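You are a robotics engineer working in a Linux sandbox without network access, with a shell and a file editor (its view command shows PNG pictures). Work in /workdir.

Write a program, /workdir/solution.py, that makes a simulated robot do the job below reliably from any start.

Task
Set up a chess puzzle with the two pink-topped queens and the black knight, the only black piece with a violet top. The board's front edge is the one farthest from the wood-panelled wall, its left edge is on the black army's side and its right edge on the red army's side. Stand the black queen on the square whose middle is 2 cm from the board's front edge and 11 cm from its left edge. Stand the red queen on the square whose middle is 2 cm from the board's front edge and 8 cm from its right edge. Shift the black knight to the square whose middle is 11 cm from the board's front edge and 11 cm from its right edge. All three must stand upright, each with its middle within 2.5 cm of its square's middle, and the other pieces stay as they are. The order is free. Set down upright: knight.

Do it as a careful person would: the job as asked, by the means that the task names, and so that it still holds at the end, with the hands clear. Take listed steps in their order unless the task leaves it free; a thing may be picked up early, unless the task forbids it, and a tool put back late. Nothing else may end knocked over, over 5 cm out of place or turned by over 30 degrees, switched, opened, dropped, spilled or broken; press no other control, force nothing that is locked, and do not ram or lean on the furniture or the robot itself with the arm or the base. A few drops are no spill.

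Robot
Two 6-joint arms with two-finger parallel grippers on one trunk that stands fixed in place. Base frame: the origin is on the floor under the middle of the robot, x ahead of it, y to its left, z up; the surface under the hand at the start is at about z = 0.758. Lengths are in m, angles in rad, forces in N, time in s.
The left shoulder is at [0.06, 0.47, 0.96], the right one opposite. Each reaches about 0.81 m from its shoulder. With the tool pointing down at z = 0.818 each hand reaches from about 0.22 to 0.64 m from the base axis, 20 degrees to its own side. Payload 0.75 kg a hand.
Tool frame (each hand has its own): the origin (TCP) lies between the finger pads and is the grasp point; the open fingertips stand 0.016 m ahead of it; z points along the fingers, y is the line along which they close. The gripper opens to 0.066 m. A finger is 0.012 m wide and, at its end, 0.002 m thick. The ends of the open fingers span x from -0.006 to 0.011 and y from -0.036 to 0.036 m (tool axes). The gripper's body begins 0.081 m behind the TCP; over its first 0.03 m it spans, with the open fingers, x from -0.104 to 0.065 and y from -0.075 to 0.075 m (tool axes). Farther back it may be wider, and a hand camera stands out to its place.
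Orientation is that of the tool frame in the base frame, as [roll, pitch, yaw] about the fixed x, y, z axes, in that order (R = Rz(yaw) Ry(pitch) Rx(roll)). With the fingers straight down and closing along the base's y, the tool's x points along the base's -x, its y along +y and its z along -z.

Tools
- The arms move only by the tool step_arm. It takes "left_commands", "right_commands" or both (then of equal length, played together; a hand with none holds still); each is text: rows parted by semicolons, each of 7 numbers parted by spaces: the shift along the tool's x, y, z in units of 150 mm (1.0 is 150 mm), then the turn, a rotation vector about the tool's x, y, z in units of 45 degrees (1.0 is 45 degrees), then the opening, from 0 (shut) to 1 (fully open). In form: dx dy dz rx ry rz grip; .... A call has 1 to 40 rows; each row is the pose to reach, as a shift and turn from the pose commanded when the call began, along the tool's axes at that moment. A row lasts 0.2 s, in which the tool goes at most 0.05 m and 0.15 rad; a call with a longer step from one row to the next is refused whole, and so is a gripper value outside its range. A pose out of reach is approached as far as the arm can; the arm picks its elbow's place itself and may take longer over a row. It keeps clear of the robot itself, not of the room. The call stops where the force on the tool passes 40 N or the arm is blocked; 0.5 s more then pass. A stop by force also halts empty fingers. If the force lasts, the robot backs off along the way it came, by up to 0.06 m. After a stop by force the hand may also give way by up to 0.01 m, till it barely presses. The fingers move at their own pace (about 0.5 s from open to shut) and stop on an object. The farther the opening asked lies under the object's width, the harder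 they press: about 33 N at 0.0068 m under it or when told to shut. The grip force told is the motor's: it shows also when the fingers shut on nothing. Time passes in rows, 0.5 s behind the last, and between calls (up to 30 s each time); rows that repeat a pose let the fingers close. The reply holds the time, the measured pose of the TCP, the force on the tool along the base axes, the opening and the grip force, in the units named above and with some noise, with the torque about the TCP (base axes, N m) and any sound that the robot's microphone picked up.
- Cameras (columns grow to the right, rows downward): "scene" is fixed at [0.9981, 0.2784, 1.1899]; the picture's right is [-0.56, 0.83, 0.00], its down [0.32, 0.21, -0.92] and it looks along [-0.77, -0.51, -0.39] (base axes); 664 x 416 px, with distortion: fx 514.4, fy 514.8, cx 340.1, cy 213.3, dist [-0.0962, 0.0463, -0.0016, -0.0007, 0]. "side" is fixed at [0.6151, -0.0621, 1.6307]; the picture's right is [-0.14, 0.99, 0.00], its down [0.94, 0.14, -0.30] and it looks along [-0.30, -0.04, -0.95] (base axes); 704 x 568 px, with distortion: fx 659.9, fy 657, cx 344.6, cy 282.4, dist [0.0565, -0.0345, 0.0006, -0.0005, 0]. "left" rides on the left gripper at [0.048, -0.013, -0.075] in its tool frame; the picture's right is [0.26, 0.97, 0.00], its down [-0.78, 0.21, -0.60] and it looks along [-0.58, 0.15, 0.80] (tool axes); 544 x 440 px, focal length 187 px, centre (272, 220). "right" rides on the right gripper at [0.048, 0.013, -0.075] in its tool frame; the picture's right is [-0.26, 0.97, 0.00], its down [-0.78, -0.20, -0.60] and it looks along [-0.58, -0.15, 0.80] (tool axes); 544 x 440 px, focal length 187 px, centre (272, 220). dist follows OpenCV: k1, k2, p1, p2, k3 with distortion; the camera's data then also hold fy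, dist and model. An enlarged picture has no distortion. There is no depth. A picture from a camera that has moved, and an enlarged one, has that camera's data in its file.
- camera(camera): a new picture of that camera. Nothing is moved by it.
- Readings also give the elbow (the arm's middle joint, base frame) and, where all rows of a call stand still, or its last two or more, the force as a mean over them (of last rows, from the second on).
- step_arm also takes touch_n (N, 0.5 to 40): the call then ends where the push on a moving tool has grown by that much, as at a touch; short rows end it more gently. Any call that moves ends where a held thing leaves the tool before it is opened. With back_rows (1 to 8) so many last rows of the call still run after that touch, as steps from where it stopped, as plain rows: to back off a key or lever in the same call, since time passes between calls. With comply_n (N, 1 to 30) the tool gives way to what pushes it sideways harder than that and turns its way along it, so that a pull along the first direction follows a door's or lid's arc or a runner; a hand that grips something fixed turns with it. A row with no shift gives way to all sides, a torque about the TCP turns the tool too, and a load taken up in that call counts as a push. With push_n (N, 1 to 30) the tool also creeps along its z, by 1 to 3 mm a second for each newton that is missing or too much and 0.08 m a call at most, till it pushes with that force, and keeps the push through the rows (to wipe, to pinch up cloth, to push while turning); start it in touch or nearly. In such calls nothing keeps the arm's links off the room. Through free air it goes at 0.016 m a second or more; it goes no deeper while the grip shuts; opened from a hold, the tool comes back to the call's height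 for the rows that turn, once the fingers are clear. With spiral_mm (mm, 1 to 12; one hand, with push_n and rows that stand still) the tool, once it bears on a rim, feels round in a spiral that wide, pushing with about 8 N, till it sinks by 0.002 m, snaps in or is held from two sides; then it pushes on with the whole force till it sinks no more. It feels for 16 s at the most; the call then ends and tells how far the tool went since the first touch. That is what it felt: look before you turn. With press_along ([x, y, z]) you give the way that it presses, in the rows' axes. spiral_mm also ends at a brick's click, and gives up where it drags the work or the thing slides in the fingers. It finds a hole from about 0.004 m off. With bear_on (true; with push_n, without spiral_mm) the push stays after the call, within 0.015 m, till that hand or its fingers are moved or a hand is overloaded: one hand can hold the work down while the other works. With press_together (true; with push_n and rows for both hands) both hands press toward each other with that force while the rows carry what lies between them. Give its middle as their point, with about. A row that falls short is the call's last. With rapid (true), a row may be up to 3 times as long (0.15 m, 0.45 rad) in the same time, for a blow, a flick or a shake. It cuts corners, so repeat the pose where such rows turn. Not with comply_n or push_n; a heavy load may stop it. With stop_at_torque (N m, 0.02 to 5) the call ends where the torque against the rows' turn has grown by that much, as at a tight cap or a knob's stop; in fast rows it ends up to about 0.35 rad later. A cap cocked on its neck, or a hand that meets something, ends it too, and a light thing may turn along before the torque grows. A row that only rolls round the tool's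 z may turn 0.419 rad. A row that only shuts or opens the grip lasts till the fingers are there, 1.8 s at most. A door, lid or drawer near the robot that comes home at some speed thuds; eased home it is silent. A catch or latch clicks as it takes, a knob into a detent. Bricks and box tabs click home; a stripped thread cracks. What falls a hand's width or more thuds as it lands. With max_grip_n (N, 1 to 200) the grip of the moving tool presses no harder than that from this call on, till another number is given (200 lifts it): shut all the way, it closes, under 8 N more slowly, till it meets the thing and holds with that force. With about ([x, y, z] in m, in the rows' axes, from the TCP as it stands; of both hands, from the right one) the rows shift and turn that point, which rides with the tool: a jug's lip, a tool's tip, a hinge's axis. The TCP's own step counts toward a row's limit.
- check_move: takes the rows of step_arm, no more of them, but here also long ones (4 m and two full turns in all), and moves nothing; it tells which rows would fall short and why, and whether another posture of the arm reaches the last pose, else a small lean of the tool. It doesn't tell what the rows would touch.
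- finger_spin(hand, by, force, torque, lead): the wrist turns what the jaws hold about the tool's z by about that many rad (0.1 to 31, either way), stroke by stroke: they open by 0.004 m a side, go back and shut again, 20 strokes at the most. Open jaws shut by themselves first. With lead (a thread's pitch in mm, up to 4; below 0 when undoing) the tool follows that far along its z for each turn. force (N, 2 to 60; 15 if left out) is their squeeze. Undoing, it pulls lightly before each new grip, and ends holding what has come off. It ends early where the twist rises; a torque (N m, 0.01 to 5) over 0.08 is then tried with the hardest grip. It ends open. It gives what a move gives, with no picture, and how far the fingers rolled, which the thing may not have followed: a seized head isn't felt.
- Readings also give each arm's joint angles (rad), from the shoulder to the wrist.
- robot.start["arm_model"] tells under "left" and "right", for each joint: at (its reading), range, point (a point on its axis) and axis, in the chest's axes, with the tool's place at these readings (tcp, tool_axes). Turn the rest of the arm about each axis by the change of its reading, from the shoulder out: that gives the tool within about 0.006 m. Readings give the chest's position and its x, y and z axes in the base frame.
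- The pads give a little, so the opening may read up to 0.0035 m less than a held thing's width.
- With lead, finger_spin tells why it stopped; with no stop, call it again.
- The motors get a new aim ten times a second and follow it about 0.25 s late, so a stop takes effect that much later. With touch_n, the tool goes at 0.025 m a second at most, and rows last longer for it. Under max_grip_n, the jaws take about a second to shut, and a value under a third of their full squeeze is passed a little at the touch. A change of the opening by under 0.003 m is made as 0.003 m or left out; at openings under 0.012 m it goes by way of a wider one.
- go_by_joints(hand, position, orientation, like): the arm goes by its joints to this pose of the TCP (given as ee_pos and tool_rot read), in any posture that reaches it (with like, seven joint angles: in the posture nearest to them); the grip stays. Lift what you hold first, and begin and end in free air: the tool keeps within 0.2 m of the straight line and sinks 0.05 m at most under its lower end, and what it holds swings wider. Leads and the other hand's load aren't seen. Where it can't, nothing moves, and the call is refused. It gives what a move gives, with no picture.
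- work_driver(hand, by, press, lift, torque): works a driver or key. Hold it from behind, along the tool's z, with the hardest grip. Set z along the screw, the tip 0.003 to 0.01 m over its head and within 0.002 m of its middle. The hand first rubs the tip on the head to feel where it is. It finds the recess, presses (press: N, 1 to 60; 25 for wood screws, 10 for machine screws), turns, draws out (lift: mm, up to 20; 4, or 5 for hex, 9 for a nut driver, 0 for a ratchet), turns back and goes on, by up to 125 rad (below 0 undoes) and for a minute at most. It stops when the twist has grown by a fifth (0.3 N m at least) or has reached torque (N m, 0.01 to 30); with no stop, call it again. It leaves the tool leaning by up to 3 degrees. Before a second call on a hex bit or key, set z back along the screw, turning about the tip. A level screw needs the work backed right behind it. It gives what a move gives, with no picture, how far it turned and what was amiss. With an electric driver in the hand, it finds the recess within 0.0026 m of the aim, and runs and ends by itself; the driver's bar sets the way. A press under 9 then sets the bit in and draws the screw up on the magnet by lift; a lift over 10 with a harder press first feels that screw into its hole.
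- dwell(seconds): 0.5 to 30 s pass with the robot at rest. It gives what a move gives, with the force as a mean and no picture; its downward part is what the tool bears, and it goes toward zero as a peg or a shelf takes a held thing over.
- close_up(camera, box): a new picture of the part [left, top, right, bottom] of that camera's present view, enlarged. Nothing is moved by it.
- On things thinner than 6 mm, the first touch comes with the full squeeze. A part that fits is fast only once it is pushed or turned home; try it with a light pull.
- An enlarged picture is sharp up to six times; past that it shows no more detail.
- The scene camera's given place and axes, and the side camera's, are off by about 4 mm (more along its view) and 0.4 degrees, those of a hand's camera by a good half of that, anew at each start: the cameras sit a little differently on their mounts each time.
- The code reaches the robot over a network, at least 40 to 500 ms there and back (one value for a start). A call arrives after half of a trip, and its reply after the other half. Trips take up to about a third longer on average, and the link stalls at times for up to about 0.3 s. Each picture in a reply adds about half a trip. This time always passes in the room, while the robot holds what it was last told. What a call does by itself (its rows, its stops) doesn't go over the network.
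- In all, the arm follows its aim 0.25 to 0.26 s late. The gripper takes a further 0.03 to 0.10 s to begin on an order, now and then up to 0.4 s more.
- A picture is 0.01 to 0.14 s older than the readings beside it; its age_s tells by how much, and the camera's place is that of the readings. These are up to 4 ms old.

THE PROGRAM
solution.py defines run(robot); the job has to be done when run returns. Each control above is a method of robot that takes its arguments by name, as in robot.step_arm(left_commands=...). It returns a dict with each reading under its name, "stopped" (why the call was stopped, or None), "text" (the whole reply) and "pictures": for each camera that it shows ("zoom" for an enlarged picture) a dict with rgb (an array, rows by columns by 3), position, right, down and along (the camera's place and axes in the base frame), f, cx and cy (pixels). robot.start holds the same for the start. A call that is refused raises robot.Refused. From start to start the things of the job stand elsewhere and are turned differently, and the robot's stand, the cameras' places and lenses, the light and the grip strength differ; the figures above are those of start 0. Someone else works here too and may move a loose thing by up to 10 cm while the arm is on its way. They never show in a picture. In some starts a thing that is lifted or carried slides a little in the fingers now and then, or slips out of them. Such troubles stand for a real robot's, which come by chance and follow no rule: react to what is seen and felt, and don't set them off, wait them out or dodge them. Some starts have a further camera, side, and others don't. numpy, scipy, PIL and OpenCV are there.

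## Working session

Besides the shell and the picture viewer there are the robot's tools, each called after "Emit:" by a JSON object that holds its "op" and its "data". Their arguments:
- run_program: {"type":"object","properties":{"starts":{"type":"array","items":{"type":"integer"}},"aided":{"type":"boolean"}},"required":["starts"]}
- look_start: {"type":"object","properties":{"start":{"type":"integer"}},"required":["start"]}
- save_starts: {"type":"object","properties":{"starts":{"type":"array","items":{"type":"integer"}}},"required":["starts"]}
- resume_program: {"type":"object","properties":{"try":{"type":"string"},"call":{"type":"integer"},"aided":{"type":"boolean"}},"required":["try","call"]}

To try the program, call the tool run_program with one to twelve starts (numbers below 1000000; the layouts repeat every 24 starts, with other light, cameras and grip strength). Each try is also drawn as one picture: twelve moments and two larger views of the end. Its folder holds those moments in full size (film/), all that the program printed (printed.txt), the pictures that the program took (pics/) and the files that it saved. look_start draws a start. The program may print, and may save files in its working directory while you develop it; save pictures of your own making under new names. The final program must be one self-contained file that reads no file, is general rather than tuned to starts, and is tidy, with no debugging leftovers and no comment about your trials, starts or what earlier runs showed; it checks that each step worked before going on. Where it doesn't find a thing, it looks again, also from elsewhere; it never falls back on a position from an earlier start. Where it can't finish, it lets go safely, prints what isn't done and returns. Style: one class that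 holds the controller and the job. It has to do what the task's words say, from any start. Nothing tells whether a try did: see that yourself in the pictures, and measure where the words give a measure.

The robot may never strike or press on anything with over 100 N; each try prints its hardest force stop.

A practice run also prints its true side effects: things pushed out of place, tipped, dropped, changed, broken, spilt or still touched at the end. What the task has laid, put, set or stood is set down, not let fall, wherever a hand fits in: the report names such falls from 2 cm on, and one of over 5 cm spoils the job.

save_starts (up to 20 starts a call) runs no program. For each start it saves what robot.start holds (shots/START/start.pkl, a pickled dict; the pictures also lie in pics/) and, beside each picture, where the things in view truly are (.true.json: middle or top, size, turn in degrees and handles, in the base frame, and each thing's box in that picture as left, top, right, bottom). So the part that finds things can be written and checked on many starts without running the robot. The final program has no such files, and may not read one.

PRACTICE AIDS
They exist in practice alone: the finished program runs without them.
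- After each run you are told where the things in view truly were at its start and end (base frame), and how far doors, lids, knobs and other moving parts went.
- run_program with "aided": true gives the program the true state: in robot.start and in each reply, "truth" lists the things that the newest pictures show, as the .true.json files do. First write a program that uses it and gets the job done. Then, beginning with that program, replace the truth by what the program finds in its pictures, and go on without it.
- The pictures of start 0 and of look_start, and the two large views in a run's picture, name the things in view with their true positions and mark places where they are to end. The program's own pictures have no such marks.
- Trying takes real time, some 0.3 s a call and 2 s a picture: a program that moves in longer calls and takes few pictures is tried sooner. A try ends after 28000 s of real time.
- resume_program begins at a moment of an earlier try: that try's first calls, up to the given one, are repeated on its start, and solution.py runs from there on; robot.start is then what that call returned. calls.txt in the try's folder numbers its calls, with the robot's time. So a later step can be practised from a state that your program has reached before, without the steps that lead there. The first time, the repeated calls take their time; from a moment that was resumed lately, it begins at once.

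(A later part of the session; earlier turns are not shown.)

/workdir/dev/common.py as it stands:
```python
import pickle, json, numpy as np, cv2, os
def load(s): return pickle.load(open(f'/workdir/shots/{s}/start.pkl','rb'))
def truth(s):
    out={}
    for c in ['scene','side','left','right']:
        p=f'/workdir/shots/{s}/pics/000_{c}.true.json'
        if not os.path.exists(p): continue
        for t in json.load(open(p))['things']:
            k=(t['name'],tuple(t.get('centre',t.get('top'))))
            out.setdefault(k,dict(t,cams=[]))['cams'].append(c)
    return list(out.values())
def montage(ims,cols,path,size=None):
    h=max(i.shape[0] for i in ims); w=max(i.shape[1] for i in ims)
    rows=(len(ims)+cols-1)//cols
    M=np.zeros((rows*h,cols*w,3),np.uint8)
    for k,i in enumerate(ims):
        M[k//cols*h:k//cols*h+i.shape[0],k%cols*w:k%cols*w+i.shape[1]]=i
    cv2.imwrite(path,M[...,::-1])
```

View /workdir/view/a.png

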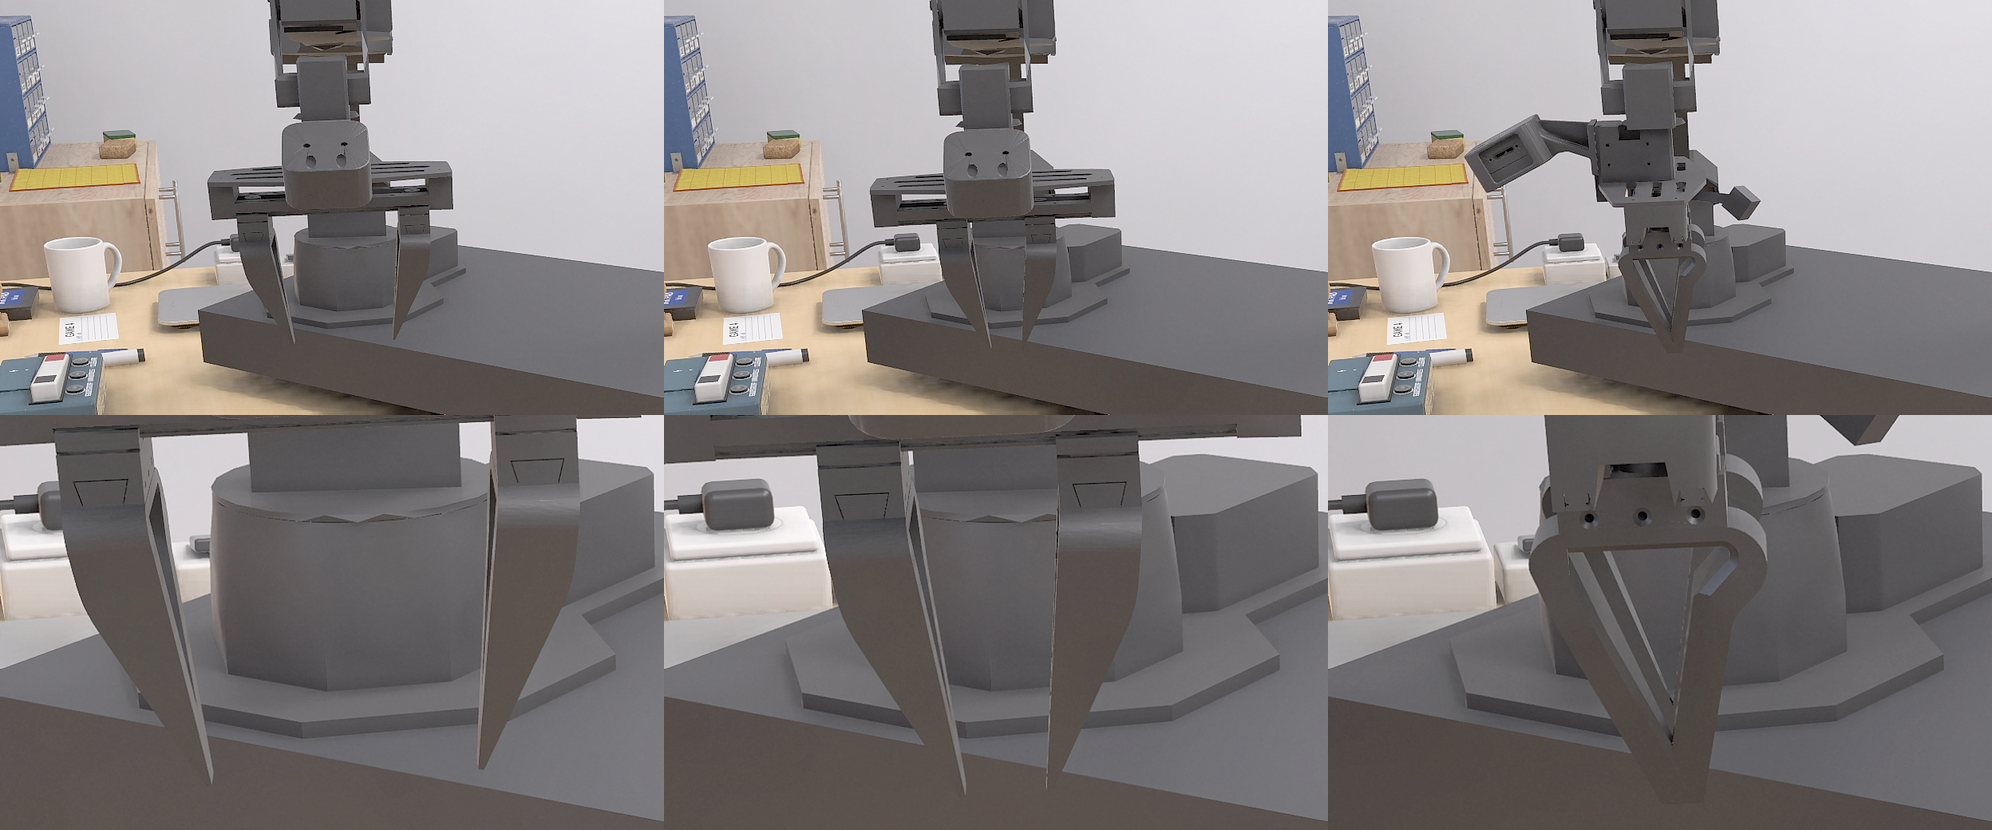

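View /workdir/view/b.png

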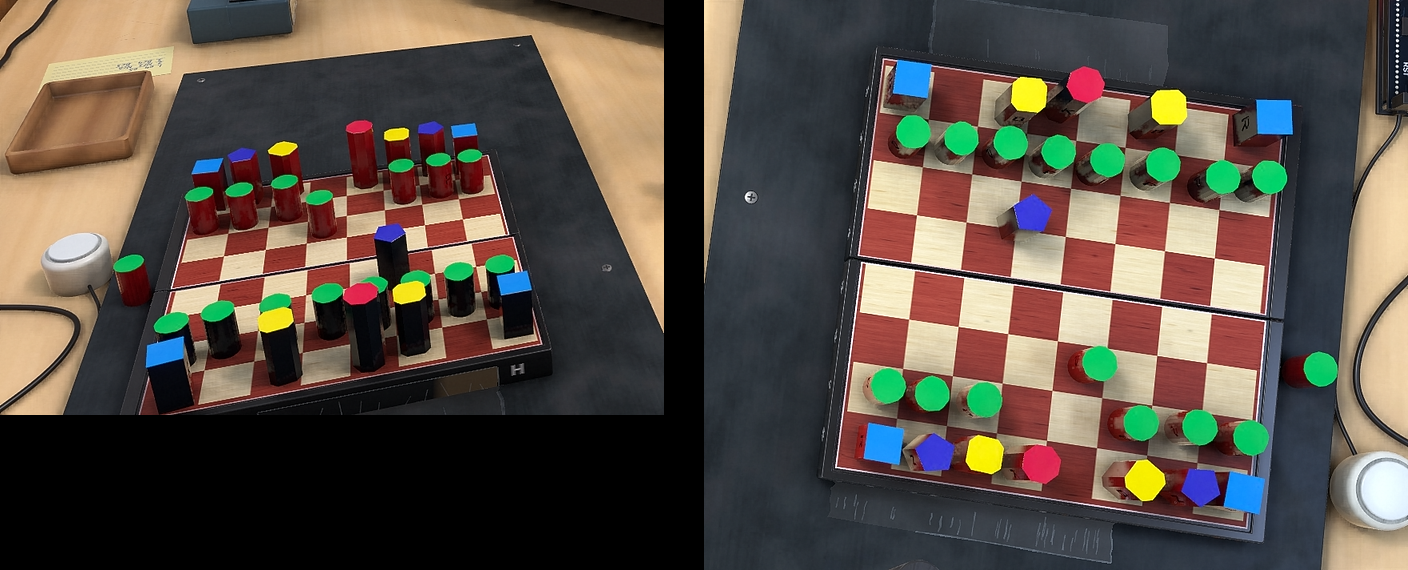

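View /workdir/view/c.png

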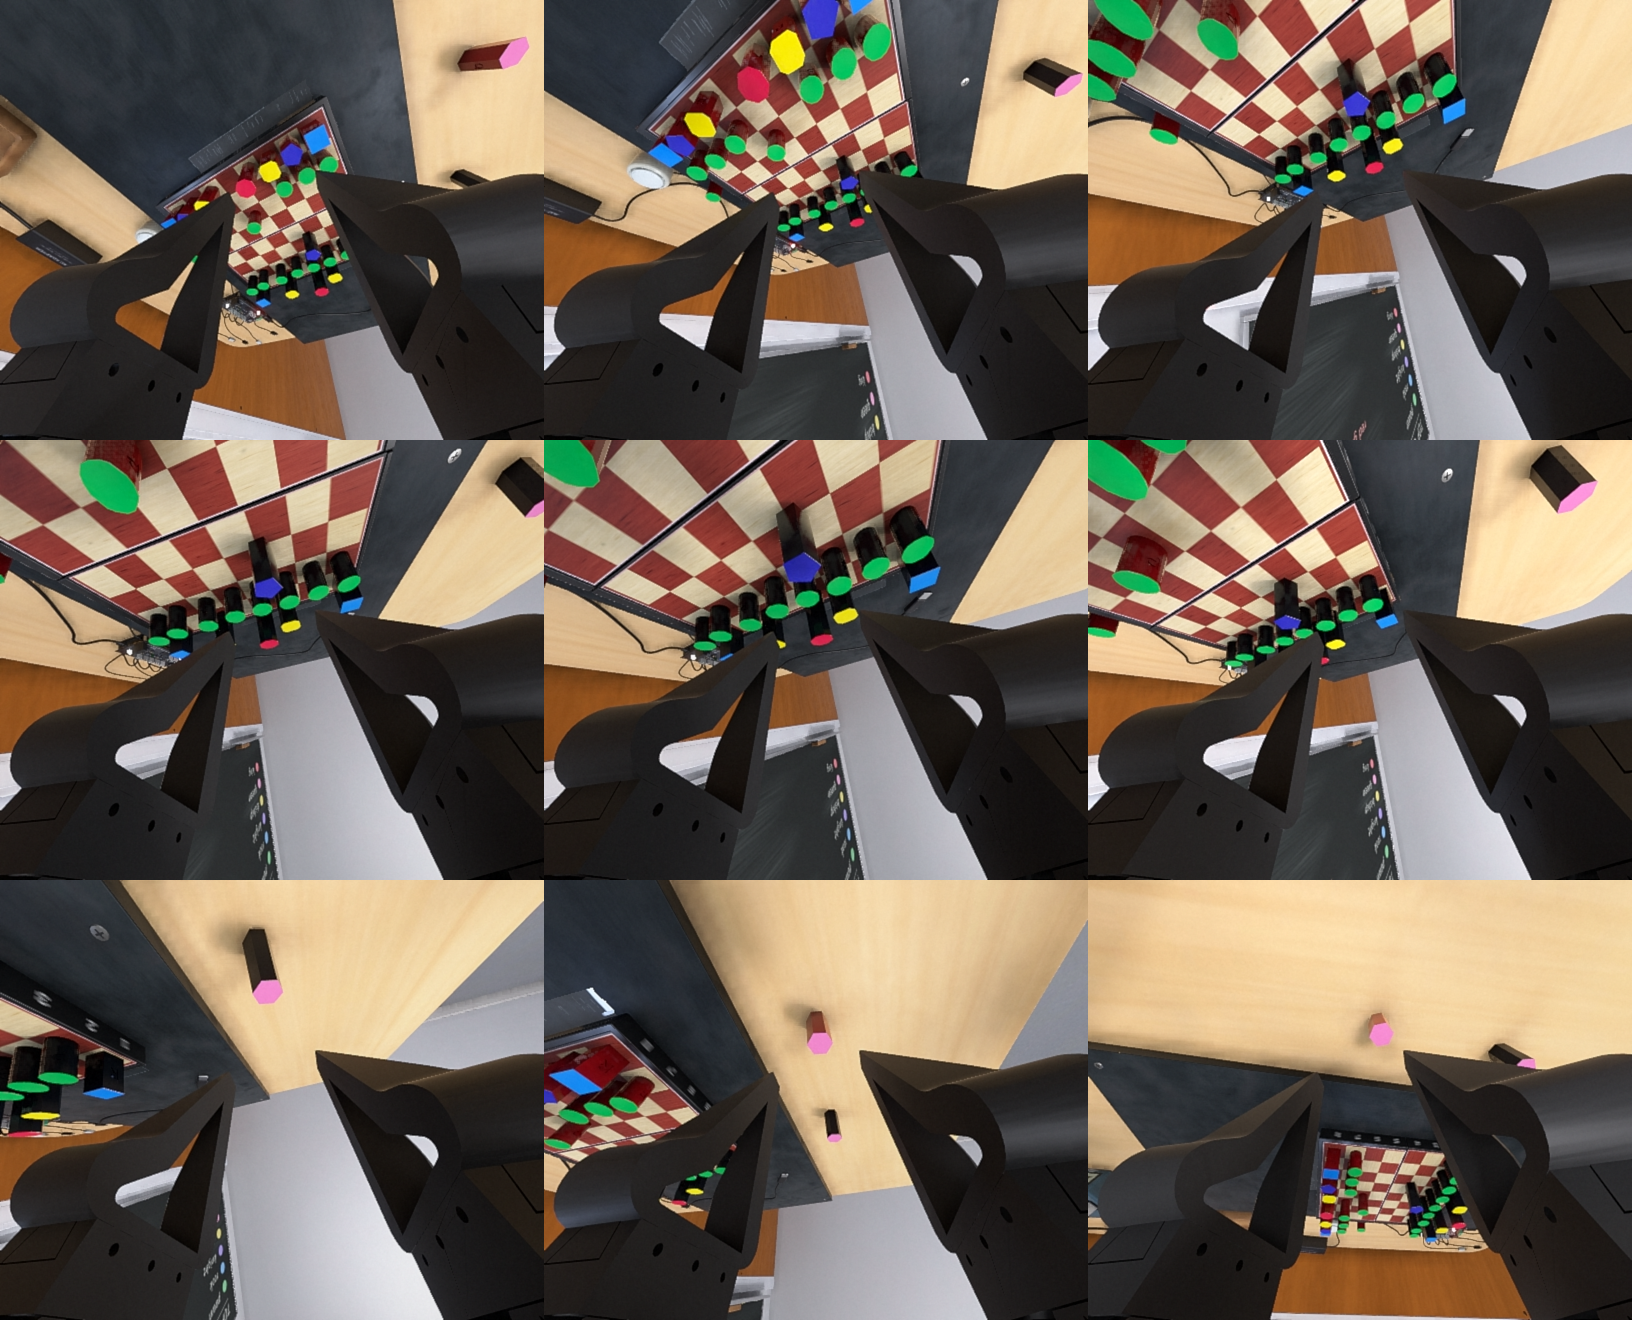

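```bash
cd /workdir; cat >> dev/common.py <<'E'
np.set_printoptions(precision=4,suppress=True,linewidth=170)
def proj(c,P):
    v=np.asarray(P,float)-c['position']; z=v@c['along']; x=v@c['right']/z; y=v@c['down']/z
    if 'dist' in c:
        k1,k2,p1,p2,k3=c['dist']; r=x*x+y*y; g=1+k1*r+k2*r*r+k3*r**3
        x,y=x*g+2*p1*x*y+p2*(r+2*x*x),y*g+p1*(r+2*y*y)+2*p2*x*y
    return np.stack([c['cx']+c['f']*x,c['cy']+c.get('fy',c['f'])*y],-1)
E
python3 - <<'E'
import sys; sys.path.insert(0,'dev')
from common import *
L=pickle.load(open('runs/003_start5/log.pkl','rb'))
D={k:v for k,v in L}
c=D['board_side']['pictures']['zoom']
print({k:v for k,v in c.items() if k!='rgb'})
print({k:v for k,v in D['camzoom']['pictures']['zoom'].items() if k!='rgb'},D['camzoom']['pictures']['zoom']['rgb'].shape)
print({k:v for k,v in D['cam']['pictures']['right'].items() if k!='rgb'}, D['cam']['text'])
for t in D['board_side']['truth']: print(t)
u=np.array([-1,-1,0])/2**.5; v=np.array([1,-1,0])/2**.5; o=np.array([0.672,-0.178,0.778])
g=(np.arange(1400)-700)*0.0002
P=o+g[None,:,None]*u-g[:,None,None]*v
m=(proj(c,P)-0.5).astype(np.float32)
im=cv2.remap(c['rgb'],m[...,0],m[...,1],cv2.INTER_CUBIC)
cv2.imwrite('view/a.png',im[...,::-1])
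gr=im[...,1].astype(np.float32)
for j in range(-3,4):
    pts=np.array([[700+(i*0.0286+np.sign(i)*0.001)/0.0002,700+j*0.0286/0.0002] for i in (-1,1,2)],np.float32)
    q=cv2.cornerSubPix(gr,pts.reshape(-1,1,2).copy(),(30,30),(-1,-1),(3,50,0.01)).reshape(-1,2)
    print(((q-700)*0.2).round(2).tolist())
E
```

```text
{'position': array([ 0.4093, -0.1079,  1.6609]), 'right': array([ 0.7998, -0.6002,  0.    ]), 'down': array([-0.5949, -0.7928, -0.1324]), 'along': array([ 0.0795,  0.1059, -0.9912]), 'f': 1578.9, 'cx': -92.3, 'cy': 258.3, 'age_s': 0.065}
{'position': array([ 0.3799, -0.0214,  0.9532]), 'right': array([ 0.574 ,  0.8189, -0.0028]), 'down': array([ 0.6603, -0.4608,  0.5931]), 'along': array([ 0.4844, -0.3422, -0.8052]), 'f': 373.9, 'cx': 272.0, 'cy': 280.0, 'age_s': 0.04} (440, 544, 3)
{'position': array([ 0.3799, -0.0214,  0.9532]), 'right': array([ 0.5739,  0.8189, -0.0028]), 'down': array([ 0.6604, -0.4607,  0.593 ]), 'along': array([ 0.4844, -0.3422, -0.8052]), 'f': 187.0, 'cx': 272.0, 'cy': 220.0, 'age_s': 0.02} taken
{'name': 'chess knight', 'centre': [0.671, -0.13, 0.798], 'size': [0.021, 0.02, 0.04], 'yaw': 29.0, 'tilt': 0, 'foot_top_z': [0.778, 0.818]}
{'name': 'chess square e5', 'top': [0.651, -0.178, 0.778], 'size': [0.008, 0.008], 'yaw': -135.0}
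{'name': 'chess queen', 'centre': [0.54, 0.059, 0.763], 'size': [0.021, 0.018, 0.046], 'yaw': 178.0, 'tilt': 0, 'foot_top_z': [0.74, 0.786]}
{'name': 'chess square h4', 'top': [0.612, -0.095, 0.778], 'size': [0.008, 0.008], 'yaw': -135.0}
{'name': 'chess queen', 'centre': [0.43, -0.037, 0.763], 'size': [0.021, 0.018, 0.046], 'yaw': 65.0, 'tilt': 0, 'foot_top_z': [0.74, 0.786]}
{'name': 'chess square h6', 'top': [0.572, -0.138, 0.778], 'size': [0.008, 0.008], 'yaw': -135.0}
{'name': 'chess rook', 'centre': [0.532, -0.181, 0.795], 'size': [0.019, 0.019, 0.035], 'yaw': -136.0, 'tilt': 0, 'foot_top_z': [0.778, 0.813]}
{'name': 'chess knight', 'centre': [0.551, -0.202, 0.798], 'size': [0.021, 0.02, 0.04], 'yaw': -105.0, 'tilt': 0, 'foot_top_z': [0.778, 0.819]}
{'name': 'chess pawn', 'centre': [0.554, -0.159, 0.793], 'size': [0.018, 0.018, 0.03], 'yaw': -143.0, 'tilt': 0, 'foot_top_z': [0.778, 0.807]}
{'name': 'chess bishop', 'centre': [0.571, -0.217, 0.798], 'size': [0.018, 0.018, 0.04], 'yaw': -49.0, 'tilt': 0, 'foot_top_z': [0.778, 0.819]}
{'name': 'chess pawn', 'centre': [0.57, -0.176, 0.793], 'size': [0.018, 0.018, 0.03], 'yaw': 175.0, 'tilt': 0, 'foot_top_z': [0.778, 0.807]}
{'name': 'chess king', 'centre': [0.589, -0.237, 0.803], 'size': [0.019, 0.019, 0.051], 'yaw': -93.0, 'tilt': 0, 'foot_top_z': [0.778, 0.829]}
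{'name': 'chess pawn', 'centre': [0.591, -0.196, 0.793], 'size': [0.018, 0.018, 0.03], 'yaw': -80.0, 'tilt': 0, 'foot_top_z': [0.778, 0.807]}
{'name': 'chess bishop', 'centre': [0.63, -0.279, 0.798], 'size': [0.018, 0.018, 0.04], 'yaw': -77.0, 'tilt': 0, 'foot_top_z': [0.778, 0.818]}
{'name': 'chess board', 'centre': [0.628, -0.222, 0.769], 'size': [0.124, 0.247, 0.021], 'yaw': -135.0, 'tilt': 0, 'foot_top_z': [0.758, 0.779]}
{'name': 'chess pawn', 'centre': [0.653, -0.218, 0.793], 'size': [0.018, 0.018, 0.03], 'yaw': -141.0, 'tilt': 0, 'foot_top_z': [0.778, 0.807]}
[[-28.559999465942383, -84.86000061035156], [31.059999465942383, -85.9800033569336], [57.060001373291016, -86.31999969482422]]
[[-28.649999618530273, -56.689998626708984], [30.899999618530273, -58.06999969482422], [59.2599983215332, -57.720001220703125]]
[[-28.780000686645508, -28.559999465942383], [30.670000076293945, -30.18000030517578], [58.75, -29.889999389648438]]
[[-28.90999984741211, -0.41999998688697815], [30.68000030517578, -2.140000104904175], [58.630001068115234, -2.0]]
[[-31.829999923706055, 27.040000915527344], [30.559999465942383, 25.829999923706055], [58.56999969482422, 26.100000381469727]]
[[-29.1299991607666, 56.06999969482422], [30.40999984741211, 53.83000183105469], [59.689998626708984, 55.47999954223633]]
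[[-29.25, 84.29000091552734], [30.280000686645508, 81.76000213623047], [58.41999816894531, 82.2699966430664]]
```

View /workdir/view/a.png

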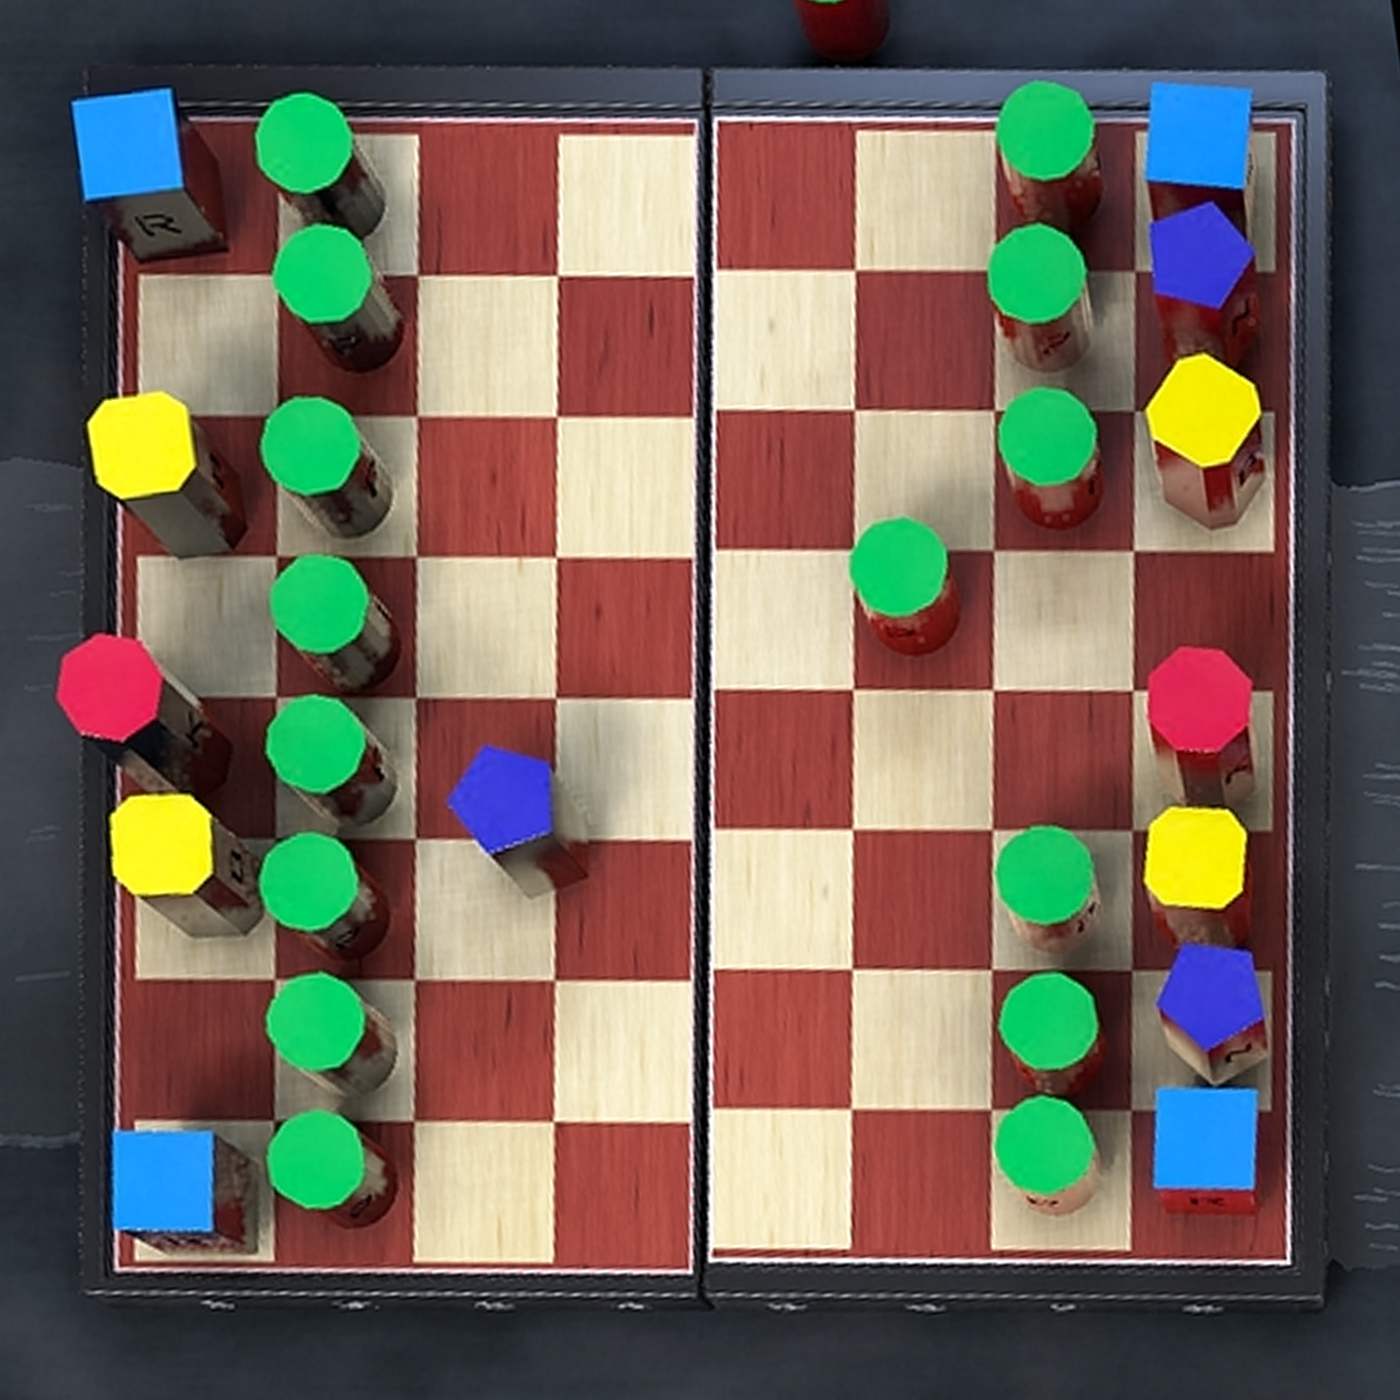

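```bash
cd /workdir; cat > solution.py <<'E'
import numpy as np, pickle, time
from scipy.spatial.transform import Rotation as Rot
np.set_printoptions(precision=2,suppress=True,linewidth=150)
def frame(heading,tilt):
    return Rot.from_euler('z',heading).as_matrix()@Rot.from_euler('y',-tilt).as_matrix()@np.diag([-1.,1,-1])
class C:
    def __init__(s,robot):
        s.r=robot; s.last=robot.start; s.log=[]; s.cmd={h:s.pose(h) for h in('left','right')}
    def pose(s,h='right'):
        return np.array(s.last[h+'_ee_pos']),Rot.from_euler('xyz',s.last[h+'_tool_rot']).as_matrix()
    def rep(s,tag,h='right'):
        p,R=s.cmd[h]; p1,R1=s.pose(h)
        print(tag,np.round(p*1000),'err',(p1-p)*1000,'deg',np.degrees(Rot.from_matrix(R1@R.T).as_rotvec()),'F',s.last[h+'_force'],s.last['stopped'],s.last['t'])
        s.log.append((tag,s.last,s.cmd[h]))
    def move(s,p,R,g=1,h='right',step=0.03,hold=0,**k):
        p0,R0=s.cmd[h]; p=np.array(p)
        d=R0.T@(np.array(p)-p0); w=Rot.from_matrix(R0.T@R).as_rotvec()
        n=int(max(1,np.ceil(np.linalg.norm(d)/step),np.ceil(np.linalg.norm(w)/0.12)))
        rows=';'.join(' '.join('%.6f'%v for v in [*(d*i/n/0.15),*(w*i/n/(np.pi/4)),g]) for i in list(range(1,n+1))+[n]*hold)
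        s.last=s.r.step_arm(**{h+'_commands':rows},**k)
        s.cmd[h]=(p,R); s.rep('move' if h=='right' else 'lmove',h)
    def dwell(s,t):
        s.last=s.r.dwell(seconds=t); s.rep('  dwell')
def run(robot):
    c=C(robot)
    c.log.append(('start',robot.start,c.cmd['right']))
    c.move([0.3,0.3,1.05],frame(0,0),h='left')
    F=lambda a,b:frame(np.radians(a),np.radians(b))
    for p,hd,t in [([0.55,-0.22,0.95],30,0),([0.6,-0.2,0.95],30,25),([0.65,-0.15,0.95],30,30)]:
        c.move(p,F(hd,t)); c.dwell(0.5); c.dwell(2); c.move(p,F(hd,t)); c.move(p,F(hd,t),hold=8); c.dwell(1)
    p=np.array([0.62,-0.17,0.95]); R=F(30,30)
    c.move(p,R)
    for d in [[0,0,-2]]*10+[[0,0,2]]*8+[[0,0,-10]]*3+[[0,0,30],[0,0,-30],[0,0,30]]+[[2,1,0]]*5+[[-2,-1,0]]*5+[[-1,2,0]]*4+[[1,-2,0]]*4+[[20,10,0],[-20,-10,0]]*2:
        p=p+np.array(d)/1000; c.move(p,R,step=0.005)
    print('slow/fast long')
    for st in (0.004,0.03):
        for d in [[-80,-40,0],[80,40,0],[-60,90,0],[60,-90,0]]:
            p=p+np.array(d)/1000; c.move(p,R,step=st); c.dwell(1)
    c.last=robot.go_by_joints(hand='right',position=[0.55,-0.15,0.95],orientation=list(Rot.from_matrix(R).as_euler('xyz')))
    c.cmd['right']=(np.array([0.55,-0.15,0.95]),R); c.rep('gbj'); print(c.last['text']); c.dwell(1); c.move(*c.cmd['right'])
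    pickle.dump(c.log,open('log.pkl','wb'))
E
```

```text
(no output)
```

Emit:
{"op": "run_program", "data": {"starts": [5], "aided": true}}

```text
start 5: the program ran to its end; ended at 121 s after 85 calls; force stops 0; side effects: none; picture: runs/004_start5/film.png
truly, at the start (base frame, m): chess knight middle [0.671, -0.13, 0.798], turned 29.0 degrees; chess square e5 top [0.651, -0.178, 0.778], turned -135.0 degrees; chess queen middle [0.54, 0.059, 0.763], turned 178.0 degrees; chess square h4 top [0.612, -0.095, 0.778], turned -135.0 degrees; chess queen middle [0.43, -0.037, 0.763], turned 65.0 degrees; chess square h6 top [0.572, -0.138, 0.778], turned -135.0 degrees; chess rook middle [0.532, -0.181, 0.795], turned -136.0 degrees; chess knight middle [0.551, -0.202, 0.798], turned -105.0 degrees; chess pawn middle [0.554, -0.159, 0.793], turned -143.0 degrees; chess bishop middle [0.571, -0.217, 0.798], turned -49.0 degrees; chess pawn middle [0.57, -0.176, 0.793], turned 175.0 degrees; chess king middle [0.589, -0.237, 0.803], turned -93.0 degrees; chess pawn middle [0.591, -0.196, 0.793], turned -80.0 degrees; chess bishop middle [0.63, -0.279, 0.798], turned -77.0 degrees; chess board middle [0.628, -0.222, 0.769], turned -135.0 degrees; chess pawn middle [0.653, -0.218, 0.793], turned -141.0 degrees
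truly, at the end (base frame, m): chess knight middle [0.671, -0.13, 0.798], turned 29.0 degrees; chess square e5 top [0.651, -0.178, 0.778], turned -135.0 degrees; chess queen middle [0.54, 0.059, 0.763], turned 178.0 degrees; chess square h4 top [0.612, -0.095, 0.778], turned -135.0 degrees; chess queen middle [0.43, -0.037, 0.763], turned 65.0 degrees; chess square h6 top [0.572, -0.138, 0.778], turned -135.0 degrees; chess pawn middle [0.554, -0.159, 0.793], turned -143.0 degrees; chess rook middle [0.532, -0.181, 0.795], turned -136.0 degrees; chess knight middle [0.551, -0.202, 0.798], turned -105.0 degrees; chess pawn middle [0.57, -0.176, 0.793], turned 175.0 degrees; chess bishop middle [0.571, -0.217, 0.798], turned -49.0 degrees; chess pawn middle [0.591, -0.196, 0.793], turned -80.0 degrees; chess king middle [0.589, -0.237, 0.803], turned -93.0 degrees; chess pawn middle [0.653, -0.218, 0.793], turned -141.0 degrees; chess board middle [0.628, -0.222, 0.769], turned -135.0 degrees; chess pawn middle [0.651, -0.057, 0.793], turned -97.0 degrees
4.3] deg [-0.39  1.54 -0.05] F [16.1, 7.7, -1.3] None 83.3
move [ 620. -170.  946.] err [-2.1  0.9  2.1] deg [0.44 0.09 0.42] F [-23.7, -11.4, -4.7] None 88.5
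  dwell [ 620. -170.  946.] err [-1.6  1.1  1.8] deg [0.44 0.09 0.36] F [-20.2, -10.8, -3.7] None 90.1
move [560. -80. 946.] err [ 0.2 -1.6  0.2] deg [0.11 0.17 0.1 ] F [-18.3, -16.1, -4.5] None 96.3
  dwell [560. -80. 946.] err [ 0.3 -1.4  0.4] deg [0.14 0.12 0.1 ] F [-16.4, -14.4, -3.0] None 97.8
move [ 620. -170.  946.] err [-1.6  0.9  0. ] deg [0.38 0.19 0.13] F [-18.3, -9.4, -3.8] None 104.0
  dwell [ 620. -170.  946.] err [-1.3  0.7  0.2] deg [0.38 0.19 0.13] F [-16.0, -7.7, -2.7] None 105.6
move [ 540. -210.  946.] err [  1.8  -0.2 -14.3] deg [-0.38  1.54 -0.16] F [16.7, 8.8, 0.3] None 106.8
  dwell [ 540. -210.  946.] err [  0.4  -0.6 -14.6] deg [-0.38  1.54 -0.16] F [17.1, 9.1, -1.4] None 108.3
move [ 620. -170.  946.] err [-3.3  0.2  1.5] deg [0.41 0.14 0.25] F [-19.8, -9.8, -3.9] None 109.5
  dwell [ 620. -170.  946.] err [-1.6  0.7  1.5] deg [0.41 0.14 0.25] F [-20.6, -10.4, -2.9] None 111.1
move [560. -80. 946.] err [-0.3 -1.1  0.2] deg [0.19 0.22 0.16] F [-18.8, -15.1, -3.6] None 112.5
  dwell [560. -80. 946.] err [-0.3 -0.7  0.6] deg [0.17 0.07 0.1 ] F [-16.6, -14.3, -2.9] None 114.1
move [ 620. -170.  946.] err [-1.4  1.   1.5] deg [0.35 0.04 0.02] F [-23.2, -11.5, -4.8] None 115.4
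  dwell [ 620. -170.  946.] err [-1.1  1.1  1.7] deg [0.44 0.09 0.07] F [-20.3, -11.5, -2.9] None 117.0
gbj [ 550. -150.  950.] err [ -0.1  -1.5 -27.5] deg [-1.55  2.32 -0.21] F [18.4, 12.5, -0.8] None 118.2
t: 118.2
left_ee_pos: [0.2989, 0.3003, 1.0503]
left_tool_rot: [-3.132, -0.002, -3.142]
left_force: [1.2, -1.1, 1.2]
left_moment: [0.02, 0.03, 0.02]
left_finger_gap: 0.0661
left_grasp_force: 0.1
left_joint angles: [0.613, -0.22, 0.0, 1.843, 0.009, 1.515, 0.613]
left_elbow: [0.0539, 0.4739, 1.2661]
right_ee_pos: [0.5499, -0.1515, 0.9225]
right_tool_rot: [-3.138, 0.475, -2.62]
right_force: [18.4, 12.5, -0.8]
right_moment: [-0.14, 0.36, -0.01]
right_finger_gap: 0.0661
right_grasp_force: 0.1
right_joint angles: [0.588, 0.543, 0.0, 1.319, -0.047, 0.806, 0.091]
right_elbow: [0.2311, -0.356, 1.1859]
chest position: [-0.0, -0.0002, 0.9599]
chest axes: [[1.0, 0.0, 0.0], [0.0, 1.0, 0.0], [0.0, 0.0, 1.0]]
  dwell [ 550. -150.  950.] err [ -1.3  -2.3 -28.2] deg [-1.63  2.27 -0.27] F [18.8, 11.1, -1.4] None 119.8
move [ 550. -150.  950.] err [ -1.4  -2.2 -28.1] deg [-1.63  2.27 -0.27] F [18.1, 11.3, -0.9] None 120.6
```

```bash
cd /workdir; cat $(ls -d runs/* | tail -1)/printed.txt
```

```text
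lmove [ 300.  300. 1050.] err [ 0.6 -3.3 -0.6] deg [ 0.09  0.52 -0.21] F [8.5, -7.7, 7.2] None 1.8
move [ 550. -220.  950.] err [-3.   0.5  1.4] deg [ 0.16 -0.1  -0.  ] F [-23.7, -12.1, -5.6] None 3.8
  dwell [ 550. -220.  950.] err [-2.2  0.7  0.9] deg [ 0.19 -0.15  0.11] F [-24.6, -12.3, -6.1] None 4.8
  dwell [ 550. -220.  950.] err [-1.9  0.6  1.1] deg [ 0.19 -0.15  0.11] F [-23.0, -11.3, -6.3] None 7.4
move [ 550. -220.  950.] err [-1.8  0.6  1.1] deg [ 0.19 -0.15  0.11] F [-22.3, -9.7, -5.9] None 8.2
move [ 550. -220.  950.] err [-1.6  0.6  1.4] deg [ 0.19 -0.15  0.11] F [-20.4, -11.0, -5.0] None 10.6
  dwell [ 550. -220.  950.] err [-1.5  0.6  1.4] deg [ 0.29 -0.1   0.11] F [-18.5, -9.1, -4.0] None 12.1
move [ 600. -200.  950.] err [ -1.5   1.  -19.7] deg [-0.96  2.25  0.24] F [24.5, 13.5, 0.6] None 13.5
  dwell [ 600. -200.  950.] err [ -1.    0.7 -19.2] deg [-0.74  1.98  0.21] F [24.2, 10.9, 1.0] None 14.6
  dwell [ 600. -200.  950.] err [ -1.1   0.4 -18.8] deg [-0.71  1.93  0.15] F [20.6, 10.6, 0.1] None 17.1
move [ 600. -200.  950.] err [ -1.1   0.3 -18.7] deg [-0.71  1.93  0.15] F [19.1, 10.4, -0.5] None 17.9
move [ 600. -200.  950.] err [ -1.    0.1 -18.1] deg [-0.71  1.93  0.15] F [16.4, 9.2, 0.3] None 20.3
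  dwell [ 600. -200.  950.] err [ -1.    0.  -17.8] deg [-0.66  1.83  0.15] F [15.5, 7.9, -0.7] None 21.9
move [ 650. -150.  950.] err [-1.2 -1.4  0.8] deg [0.32 0.29 0.13] F [-26.4, -14.0, -5.8] None 23.0
  dwell [ 650. -150.  950.] err [-0.4 -0.9  1.5] deg [0.41 0.14 0.13] F [-28.8, -15.2, -5.5] None 24.1
  dwell [ 650. -150.  950.] err [-0.3 -0.6  1.7] deg [0.41 0.14 0.13] F [-23.8, -13.4, -4.3] None 26.7
move [ 650. -150.  950.] err [-0.2 -0.5  1.7] deg [0.41 0.14 0.13] F [-21.2, -12.0, -3.7] None 27.4
move [ 650. -150.  950.] err [-0.1 -0.4  1.4] deg [0.41 0.14 0.13] F [-19.2, -10.6, -3.3] None 29.8
  dwell [ 650. -150.  950.] err [-0.1 -0.3  1.3] deg [0.41 0.14 0.13] F [-16.3, -9.6, -2.7] None 31.4
move [ 620. -170.  950.] err [ -0.5   2.2 -20.5] deg [-0.5   1.93  0.12] F [24.9, 13.3, 1.6] None 32.4
move [ 620. -170.  948.] err [ -1.1   1.  -21.6] deg [-0.59  2.08  0.12] F [26.9, 14.1, 0.6] None 33.1
move [ 620. -170.  946.] err [ -0.7   1.1 -19.6] deg [-0.47  1.88  0.07] F [23.8, 13.2, 0.8] None 34.0
move [ 620. -170.  944.] err [ -0.8   1.1 -18.6] deg [-0.53  1.78  0.01] F [23.0, 13.0, 1.8] None 34.9
move [ 620. -170.  942.] err [ -1.1   1.3 -17.7] deg [-0.47  1.68  0.07] F [23.4, 12.6, 1.3] None 35.7
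move [ 620. -170.  940.] err [ -1.4   0.5 -18.2] deg [-0.53  1.78  0.07] F [23.7, 12.7, 1.5] None 36.5
move [ 620. -170.  938.] err [ -1.    0.7 -16.4] deg [-0.42  1.58  0.07] F [21.8, 11.6, 1.7] None 37.2
move [ 620. -170.  936.] err [ -0.9   0.8 -14.2] deg [-0.39  1.54  0.07] F [19.8, 10.9, 1.9] None 38.0
move [ 620. -170.  934.] err [ -1.    0.6 -14.3] deg [-0.39  1.54  0.07] F [15.2, 9.1, -0.3] None 38.8
move [ 620. -170.  932.] err [ -0.5   0.8 -12.3] deg [-0.27  1.34  0.07] F [18.8, 11.5, 1.9] None 39.6
move [ 620. -170.  930.] err [ -0.4   1.  -11. ] deg [-0.19  1.19  0.01] F [17.1, 10.0, 0.7] None 40.4
move [ 620. -170.  932.] err [ -0.6   0.6 -13.8] deg [-0.22  1.24  0.01] F [4.0, 1.6, -3.1] None 41.1
move [ 620. -170.  934.] err [ -1.6   0.4 -16.2] deg [-0.39  1.54  0.01] F [-4.6, -1.4, -5.6] None 41.9
move [ 620. -170.  936.] err [ -1.8   0.2 -18.1] deg [-0.39  1.54  0.01] F [2.0, 2.1, -5.0] None 42.7
move [ 620. -170.  938.] err [ -2.3   0.  -19. ] deg [-0.53  1.78  0.07] F [-7.0, -4.2, -7.1] None 43.5
move [ 620. -170.  940.] err [ -2.8  -0.2 -20.8] deg [-0.53  1.98  0.06] F [-5.6, -2.9, -7.6] None 44.3
move [ 620. -170.  942.] err [ -2.1  -0.1 -19.9] deg [-0.5   1.93  0.12] F [-6.7, -2.5, -7.4] None 45.1
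move [ 620. -170.  944.] err [ -2.3  -0.2 -21.1] deg [-0.53  1.98  0.18] F [-5.4, -2.5, -7.9] None 45.9
move [ 620. -170.  946.] err [ -2.5  -0.4 -22.6] deg [-0.59  2.08  0.18] F [-4.7, -1.1, -8.0] None 46.7
move [ 620. -170.  936.] err [ -0.8   0.6 -12.8] deg [-0.27  1.34  0.01] F [19.7, 10.6, 2.1] None 47.9
move [ 620. -170.  926.] err [-0.5  0.5 -7.8] deg [-0.07  0.99  0.07] F [13.1, 6.7, 2.9] None 49.0
move [ 620. -170.  916.] err [-0.3  0.3 -3.4] deg [0.15 0.59 0.02] F [11.3, 6.0, 4.1] None 50.2
move [ 620. -170.  946.] err [ -2.1  -0.1 -20.5] deg [-0.44  1.83  0.18] F [-5.8, -3.5, -8.0] None 52.2
move [ 620. -170.  916.] err [ 0.5  1.  -0.9] deg [0.31 0.42 0.1 ] F [9.9, 5.0, 4.8] None 54.2
move [ 620. -170.  946.] err [ -2.4  -0.2 -20.9] deg [-0.5   1.93  0.18] F [-5.3, -2.6, -7.1] None 56.1
move [ 622. -169.  946.] err [ -2.4  -0.3 -15.4] deg [-0.25  1.49  0.24] F [-10.4, -4.5, -6.3] None 56.9
move [ 624. -168.  946.] err [-2.4  0.  -8.9] deg [-0.07  0.99  0.13] F [-14.8, -8.0, -5.7] None 57.7
move [ 626. -167.  946.] err [-1.7  0.3 -0.8] deg [0.32 0.29 0.25] F [-21.6, -11.5, -4.2] None 58.5
move [ 628. -166.  946.] err [-1.9  0.4  1.1] deg [0.41 0.14 0.25] F [-23.7, -12.4, -3.7] None 59.2
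move [ 630. -165.  946.] err [-2.   0.3  1.3] deg [0.41 0.14 0.25] F [-24.5, -12.1, -4.3] None 60.0
move [ 628. -166.  946.] err [-0.1  1.3  0.5] deg [0.38 0.19 0.25] F [9.4, 4.5, 5.1] None 60.8
move [ 626. -167.  946.] err [-0.4  0.9 -7.2] deg [0.01 0.84 0.19] F [15.4, 8.5, 3.2] None 61.6
move [ 624. -168.  946.] err [ -0.4   0.9 -13.3] deg [-0.23  1.36  0.15] F [20.4, 10.7, 2.9] None 62.4
move [ 622. -169.  946.] err [ -0.8   0.8 -19.6] deg [-0.5   1.93  0.18] F [25.6, 12.6, 0.9] None 63.1
move [ 620. -170.  946.] err [ -0.3   0.8 -21.7] deg [-0.56  2.03  0.18] F [26.7, 13.6, 0.7] None 63.9
move [ 619. -168.  946.] err [ -0.6  -0.8 -22.2] deg [-0.56  2.03  0.18] F [27.3, 13.9, -0.2] None 64.7
move [ 618. -166.  946.] err [ -0.3  -1.3 -22.2] deg [-0.56  2.03  0.06] F [19.5, 10.4, -1.9] None 65.5
move [ 617. -164.  946.] err [ -0.5  -1.7 -22. ] deg [-0.56  2.03  0.06] F [18.8, 9.9, -1.8] None 66.3
move [ 616. -162.  946.] err [ -0.5  -1.5 -21.6] deg [-0.64  1.98  0.01] F [17.9, 8.5, -1.7] None 67.0
move [ 617. -164.  946.] err [ -1.5   0.5 -21.3] deg [-0.64  1.98  0.01] F [14.6, 9.0, -3.1] None 67.8
move [ 618. -166.  946.] err [ -1.6   0.9 -21.2] deg [-0.64  1.98  0.01] F [17.2, 9.6, -1.2] None 68.6
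move [ 619. -168.  946.] err [ -1.9   1.3 -20.9] deg [-0.59  1.88  0.07] F [13.8, 8.8, -2.8] None 69.4
move [ 620. -170.  946.] err [ -1.9   1.7 -21. ] deg [-0.5   1.93  0.12] F [12.3, 7.4, -3.5] None 70.2
move [ 640. -160.  946.] err [-2.6  1.6  1. ] deg [0.44 0.09 0.25] F [-26.8, -13.1, -5.5] None 71.7
move [ 620. -170.  946.] err [ -0.6   1.1 -21.4] deg [-0.53  1.98  0.12] F [25.6, 14.1, 1.7] None 73.3
move [ 640. -160.  946.] err [-1.8  1.2  1.5] deg [0.41 0.14 0.25] F [-26.4, -13.1, -4.8] None 74.9
move [ 620. -170.  946.] err [ -0.5   1.  -21.6] deg [-0.53  1.98  0.12] F [26.9, 14.7, -0.8] None 76.5
slow/fast long
move [ 540. -210.  946.] err [  0.8  -0.6 -14.5] deg [-0.44  1.64 -0.05] F [17.1, 8.8, -1.4] None 81.6
  dwell [ 540. -210.  946.] err [  0.5  -0.7 -14.3] deg [-0.39  1.54 -0.05] F [16.1, 7.7, -1.3] None 83.3
move [ 620. -170.  946.] err [-2.1  0.9  2.1] deg [0.44 0.09 0.42] F [-23.7, -11.4, -4.7] None 88.5
  dwell [ 620. -170.  946.] err [-1.6  1.1  1.8] deg [0.44 0.09 0.36] F [-20.2, -10.8, -3.7] None 90.1
move [560. -80. 946.] err [ 0.2 -1.6  0.2] deg [0.11 0.17 0.1 ] F [-18.3, -16.1, -4.5] None 96.3
  dwell [560. -80. 946.] err [ 0.3 -1.4  0.4] deg [0.14 0.12 0.1 ] F [-16.4, -14.4, -3.0] None 97.8
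move [ 620. -170.  946.] err [-1.6  0.9  0. ] deg [0.38 0.19 0.13] F [-18.3, -9.4, -3.8] None 104.0
  dwell [ 620. -170.  946.] err [-1.3  0.7  0.2] deg [0.38 0.19 0.13] F [-16.0, -7.7, -2.7] None 105.6
move [ 540. -210.  946.] err [  1.8  -0.2 -14.3] deg [-0.38  1.54 -0.16] F [16.7, 8.8, 0.3] None 106.8
  dwell [ 540. -210.  946.] err [  0.4  -0.6 -14.6] deg [-0.38  1.54 -0.16] F [17.1, 9.1, -1.4] None 108.3
move [ 620. -170.  946.] err [-3.3  0.2  1.5] deg [0.41 0.14 0.25] F [-19.8, -9.8, -3.9] None 109.5
  dwell [ 620. -170.  946.] err [-1.6  0.7  1.5] deg [0.41 0.14 0.25] F [-20.6, -10.4, -2.9] None 111.1
move [560. -80. 946.] err [-0.3 -1.1  0.2] deg [0.19 0.22 0.16] F [-18.8, -15.1, -3.6] None 112.5
  dwell [560. -80. 946.] err [-0.3 -0.7  0.6] deg [0.17 0.07 0.1 ] F [-16.6, -14.3, -2.9] None 114.1
move [ 620. -170.  946.] err [-1.4  1.   1.5] deg [0.35 0.04 0.02] F [-23.2, -11.5, -4.8] None 115.4
  dwell [ 620. -170.  946.] err [-1.1  1.1  1.7] deg [0.44 0.09 0.07] F [-20.3, -11.5, -2.9] None 117.0
gbj [ 550. -150.  950.] err [ -0.1  -1.5 -27.5] deg [-1.55  2.32 -0.21] F [18.4, 12.5, -0.8] None 118.2
t: 118.2
left_ee_pos: [0.2989, 0.3003, 1.0503]
left_tool_rot: [-3.132, -0.002, -3.142]
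left_force: [1.2, -1.1, 1.2]
left_moment: [0.02, 0.03, 0.02]
left_finger_gap: 0.0661
left_grasp_force: 0.1
left_joint angles: [0.613, -0.22, 0.0, 1.843, 0.009, 1.515, 0.613]
left_elbow: [0.0539, 0.4739, 1.2661]
right_ee_pos: [0.5499, -0.1515, 0.9225]
right_tool_rot: [-3.138, 0.475, -2.62]
right_force: [18.4, 12.5, -0.8]
right_moment: [-0.14, 0.36, -0.01]
right_finger_gap: 0.0661
right_grasp_force: 0.1
right_joint angles: [0.588, 0.543, 0.0, 1.319, -0.047, 0.806, 0.091]
right_elbow: [0.2311, -0.356, 1.1859]
chest position: [-0.0, -0.0002, 0.9599]
chest axes: [[1.0, 0.0, 0.0], [0.0, 1.0, 0.0], [0.0, 0.0, 1.0]]
  dwell [ 550. -150.  950.] err [ -1.3  -2.3 -28.2] deg [-1.63  2.27 -0.27] F [18.8, 11.1, -1.4] None 119.8
move [ 550. -150.  950.] err [ -1.4  -2.2 -28.1] deg [-1.63  2.27 -0.27] F [18.1, 11.3, -0.9] None 120.6
```

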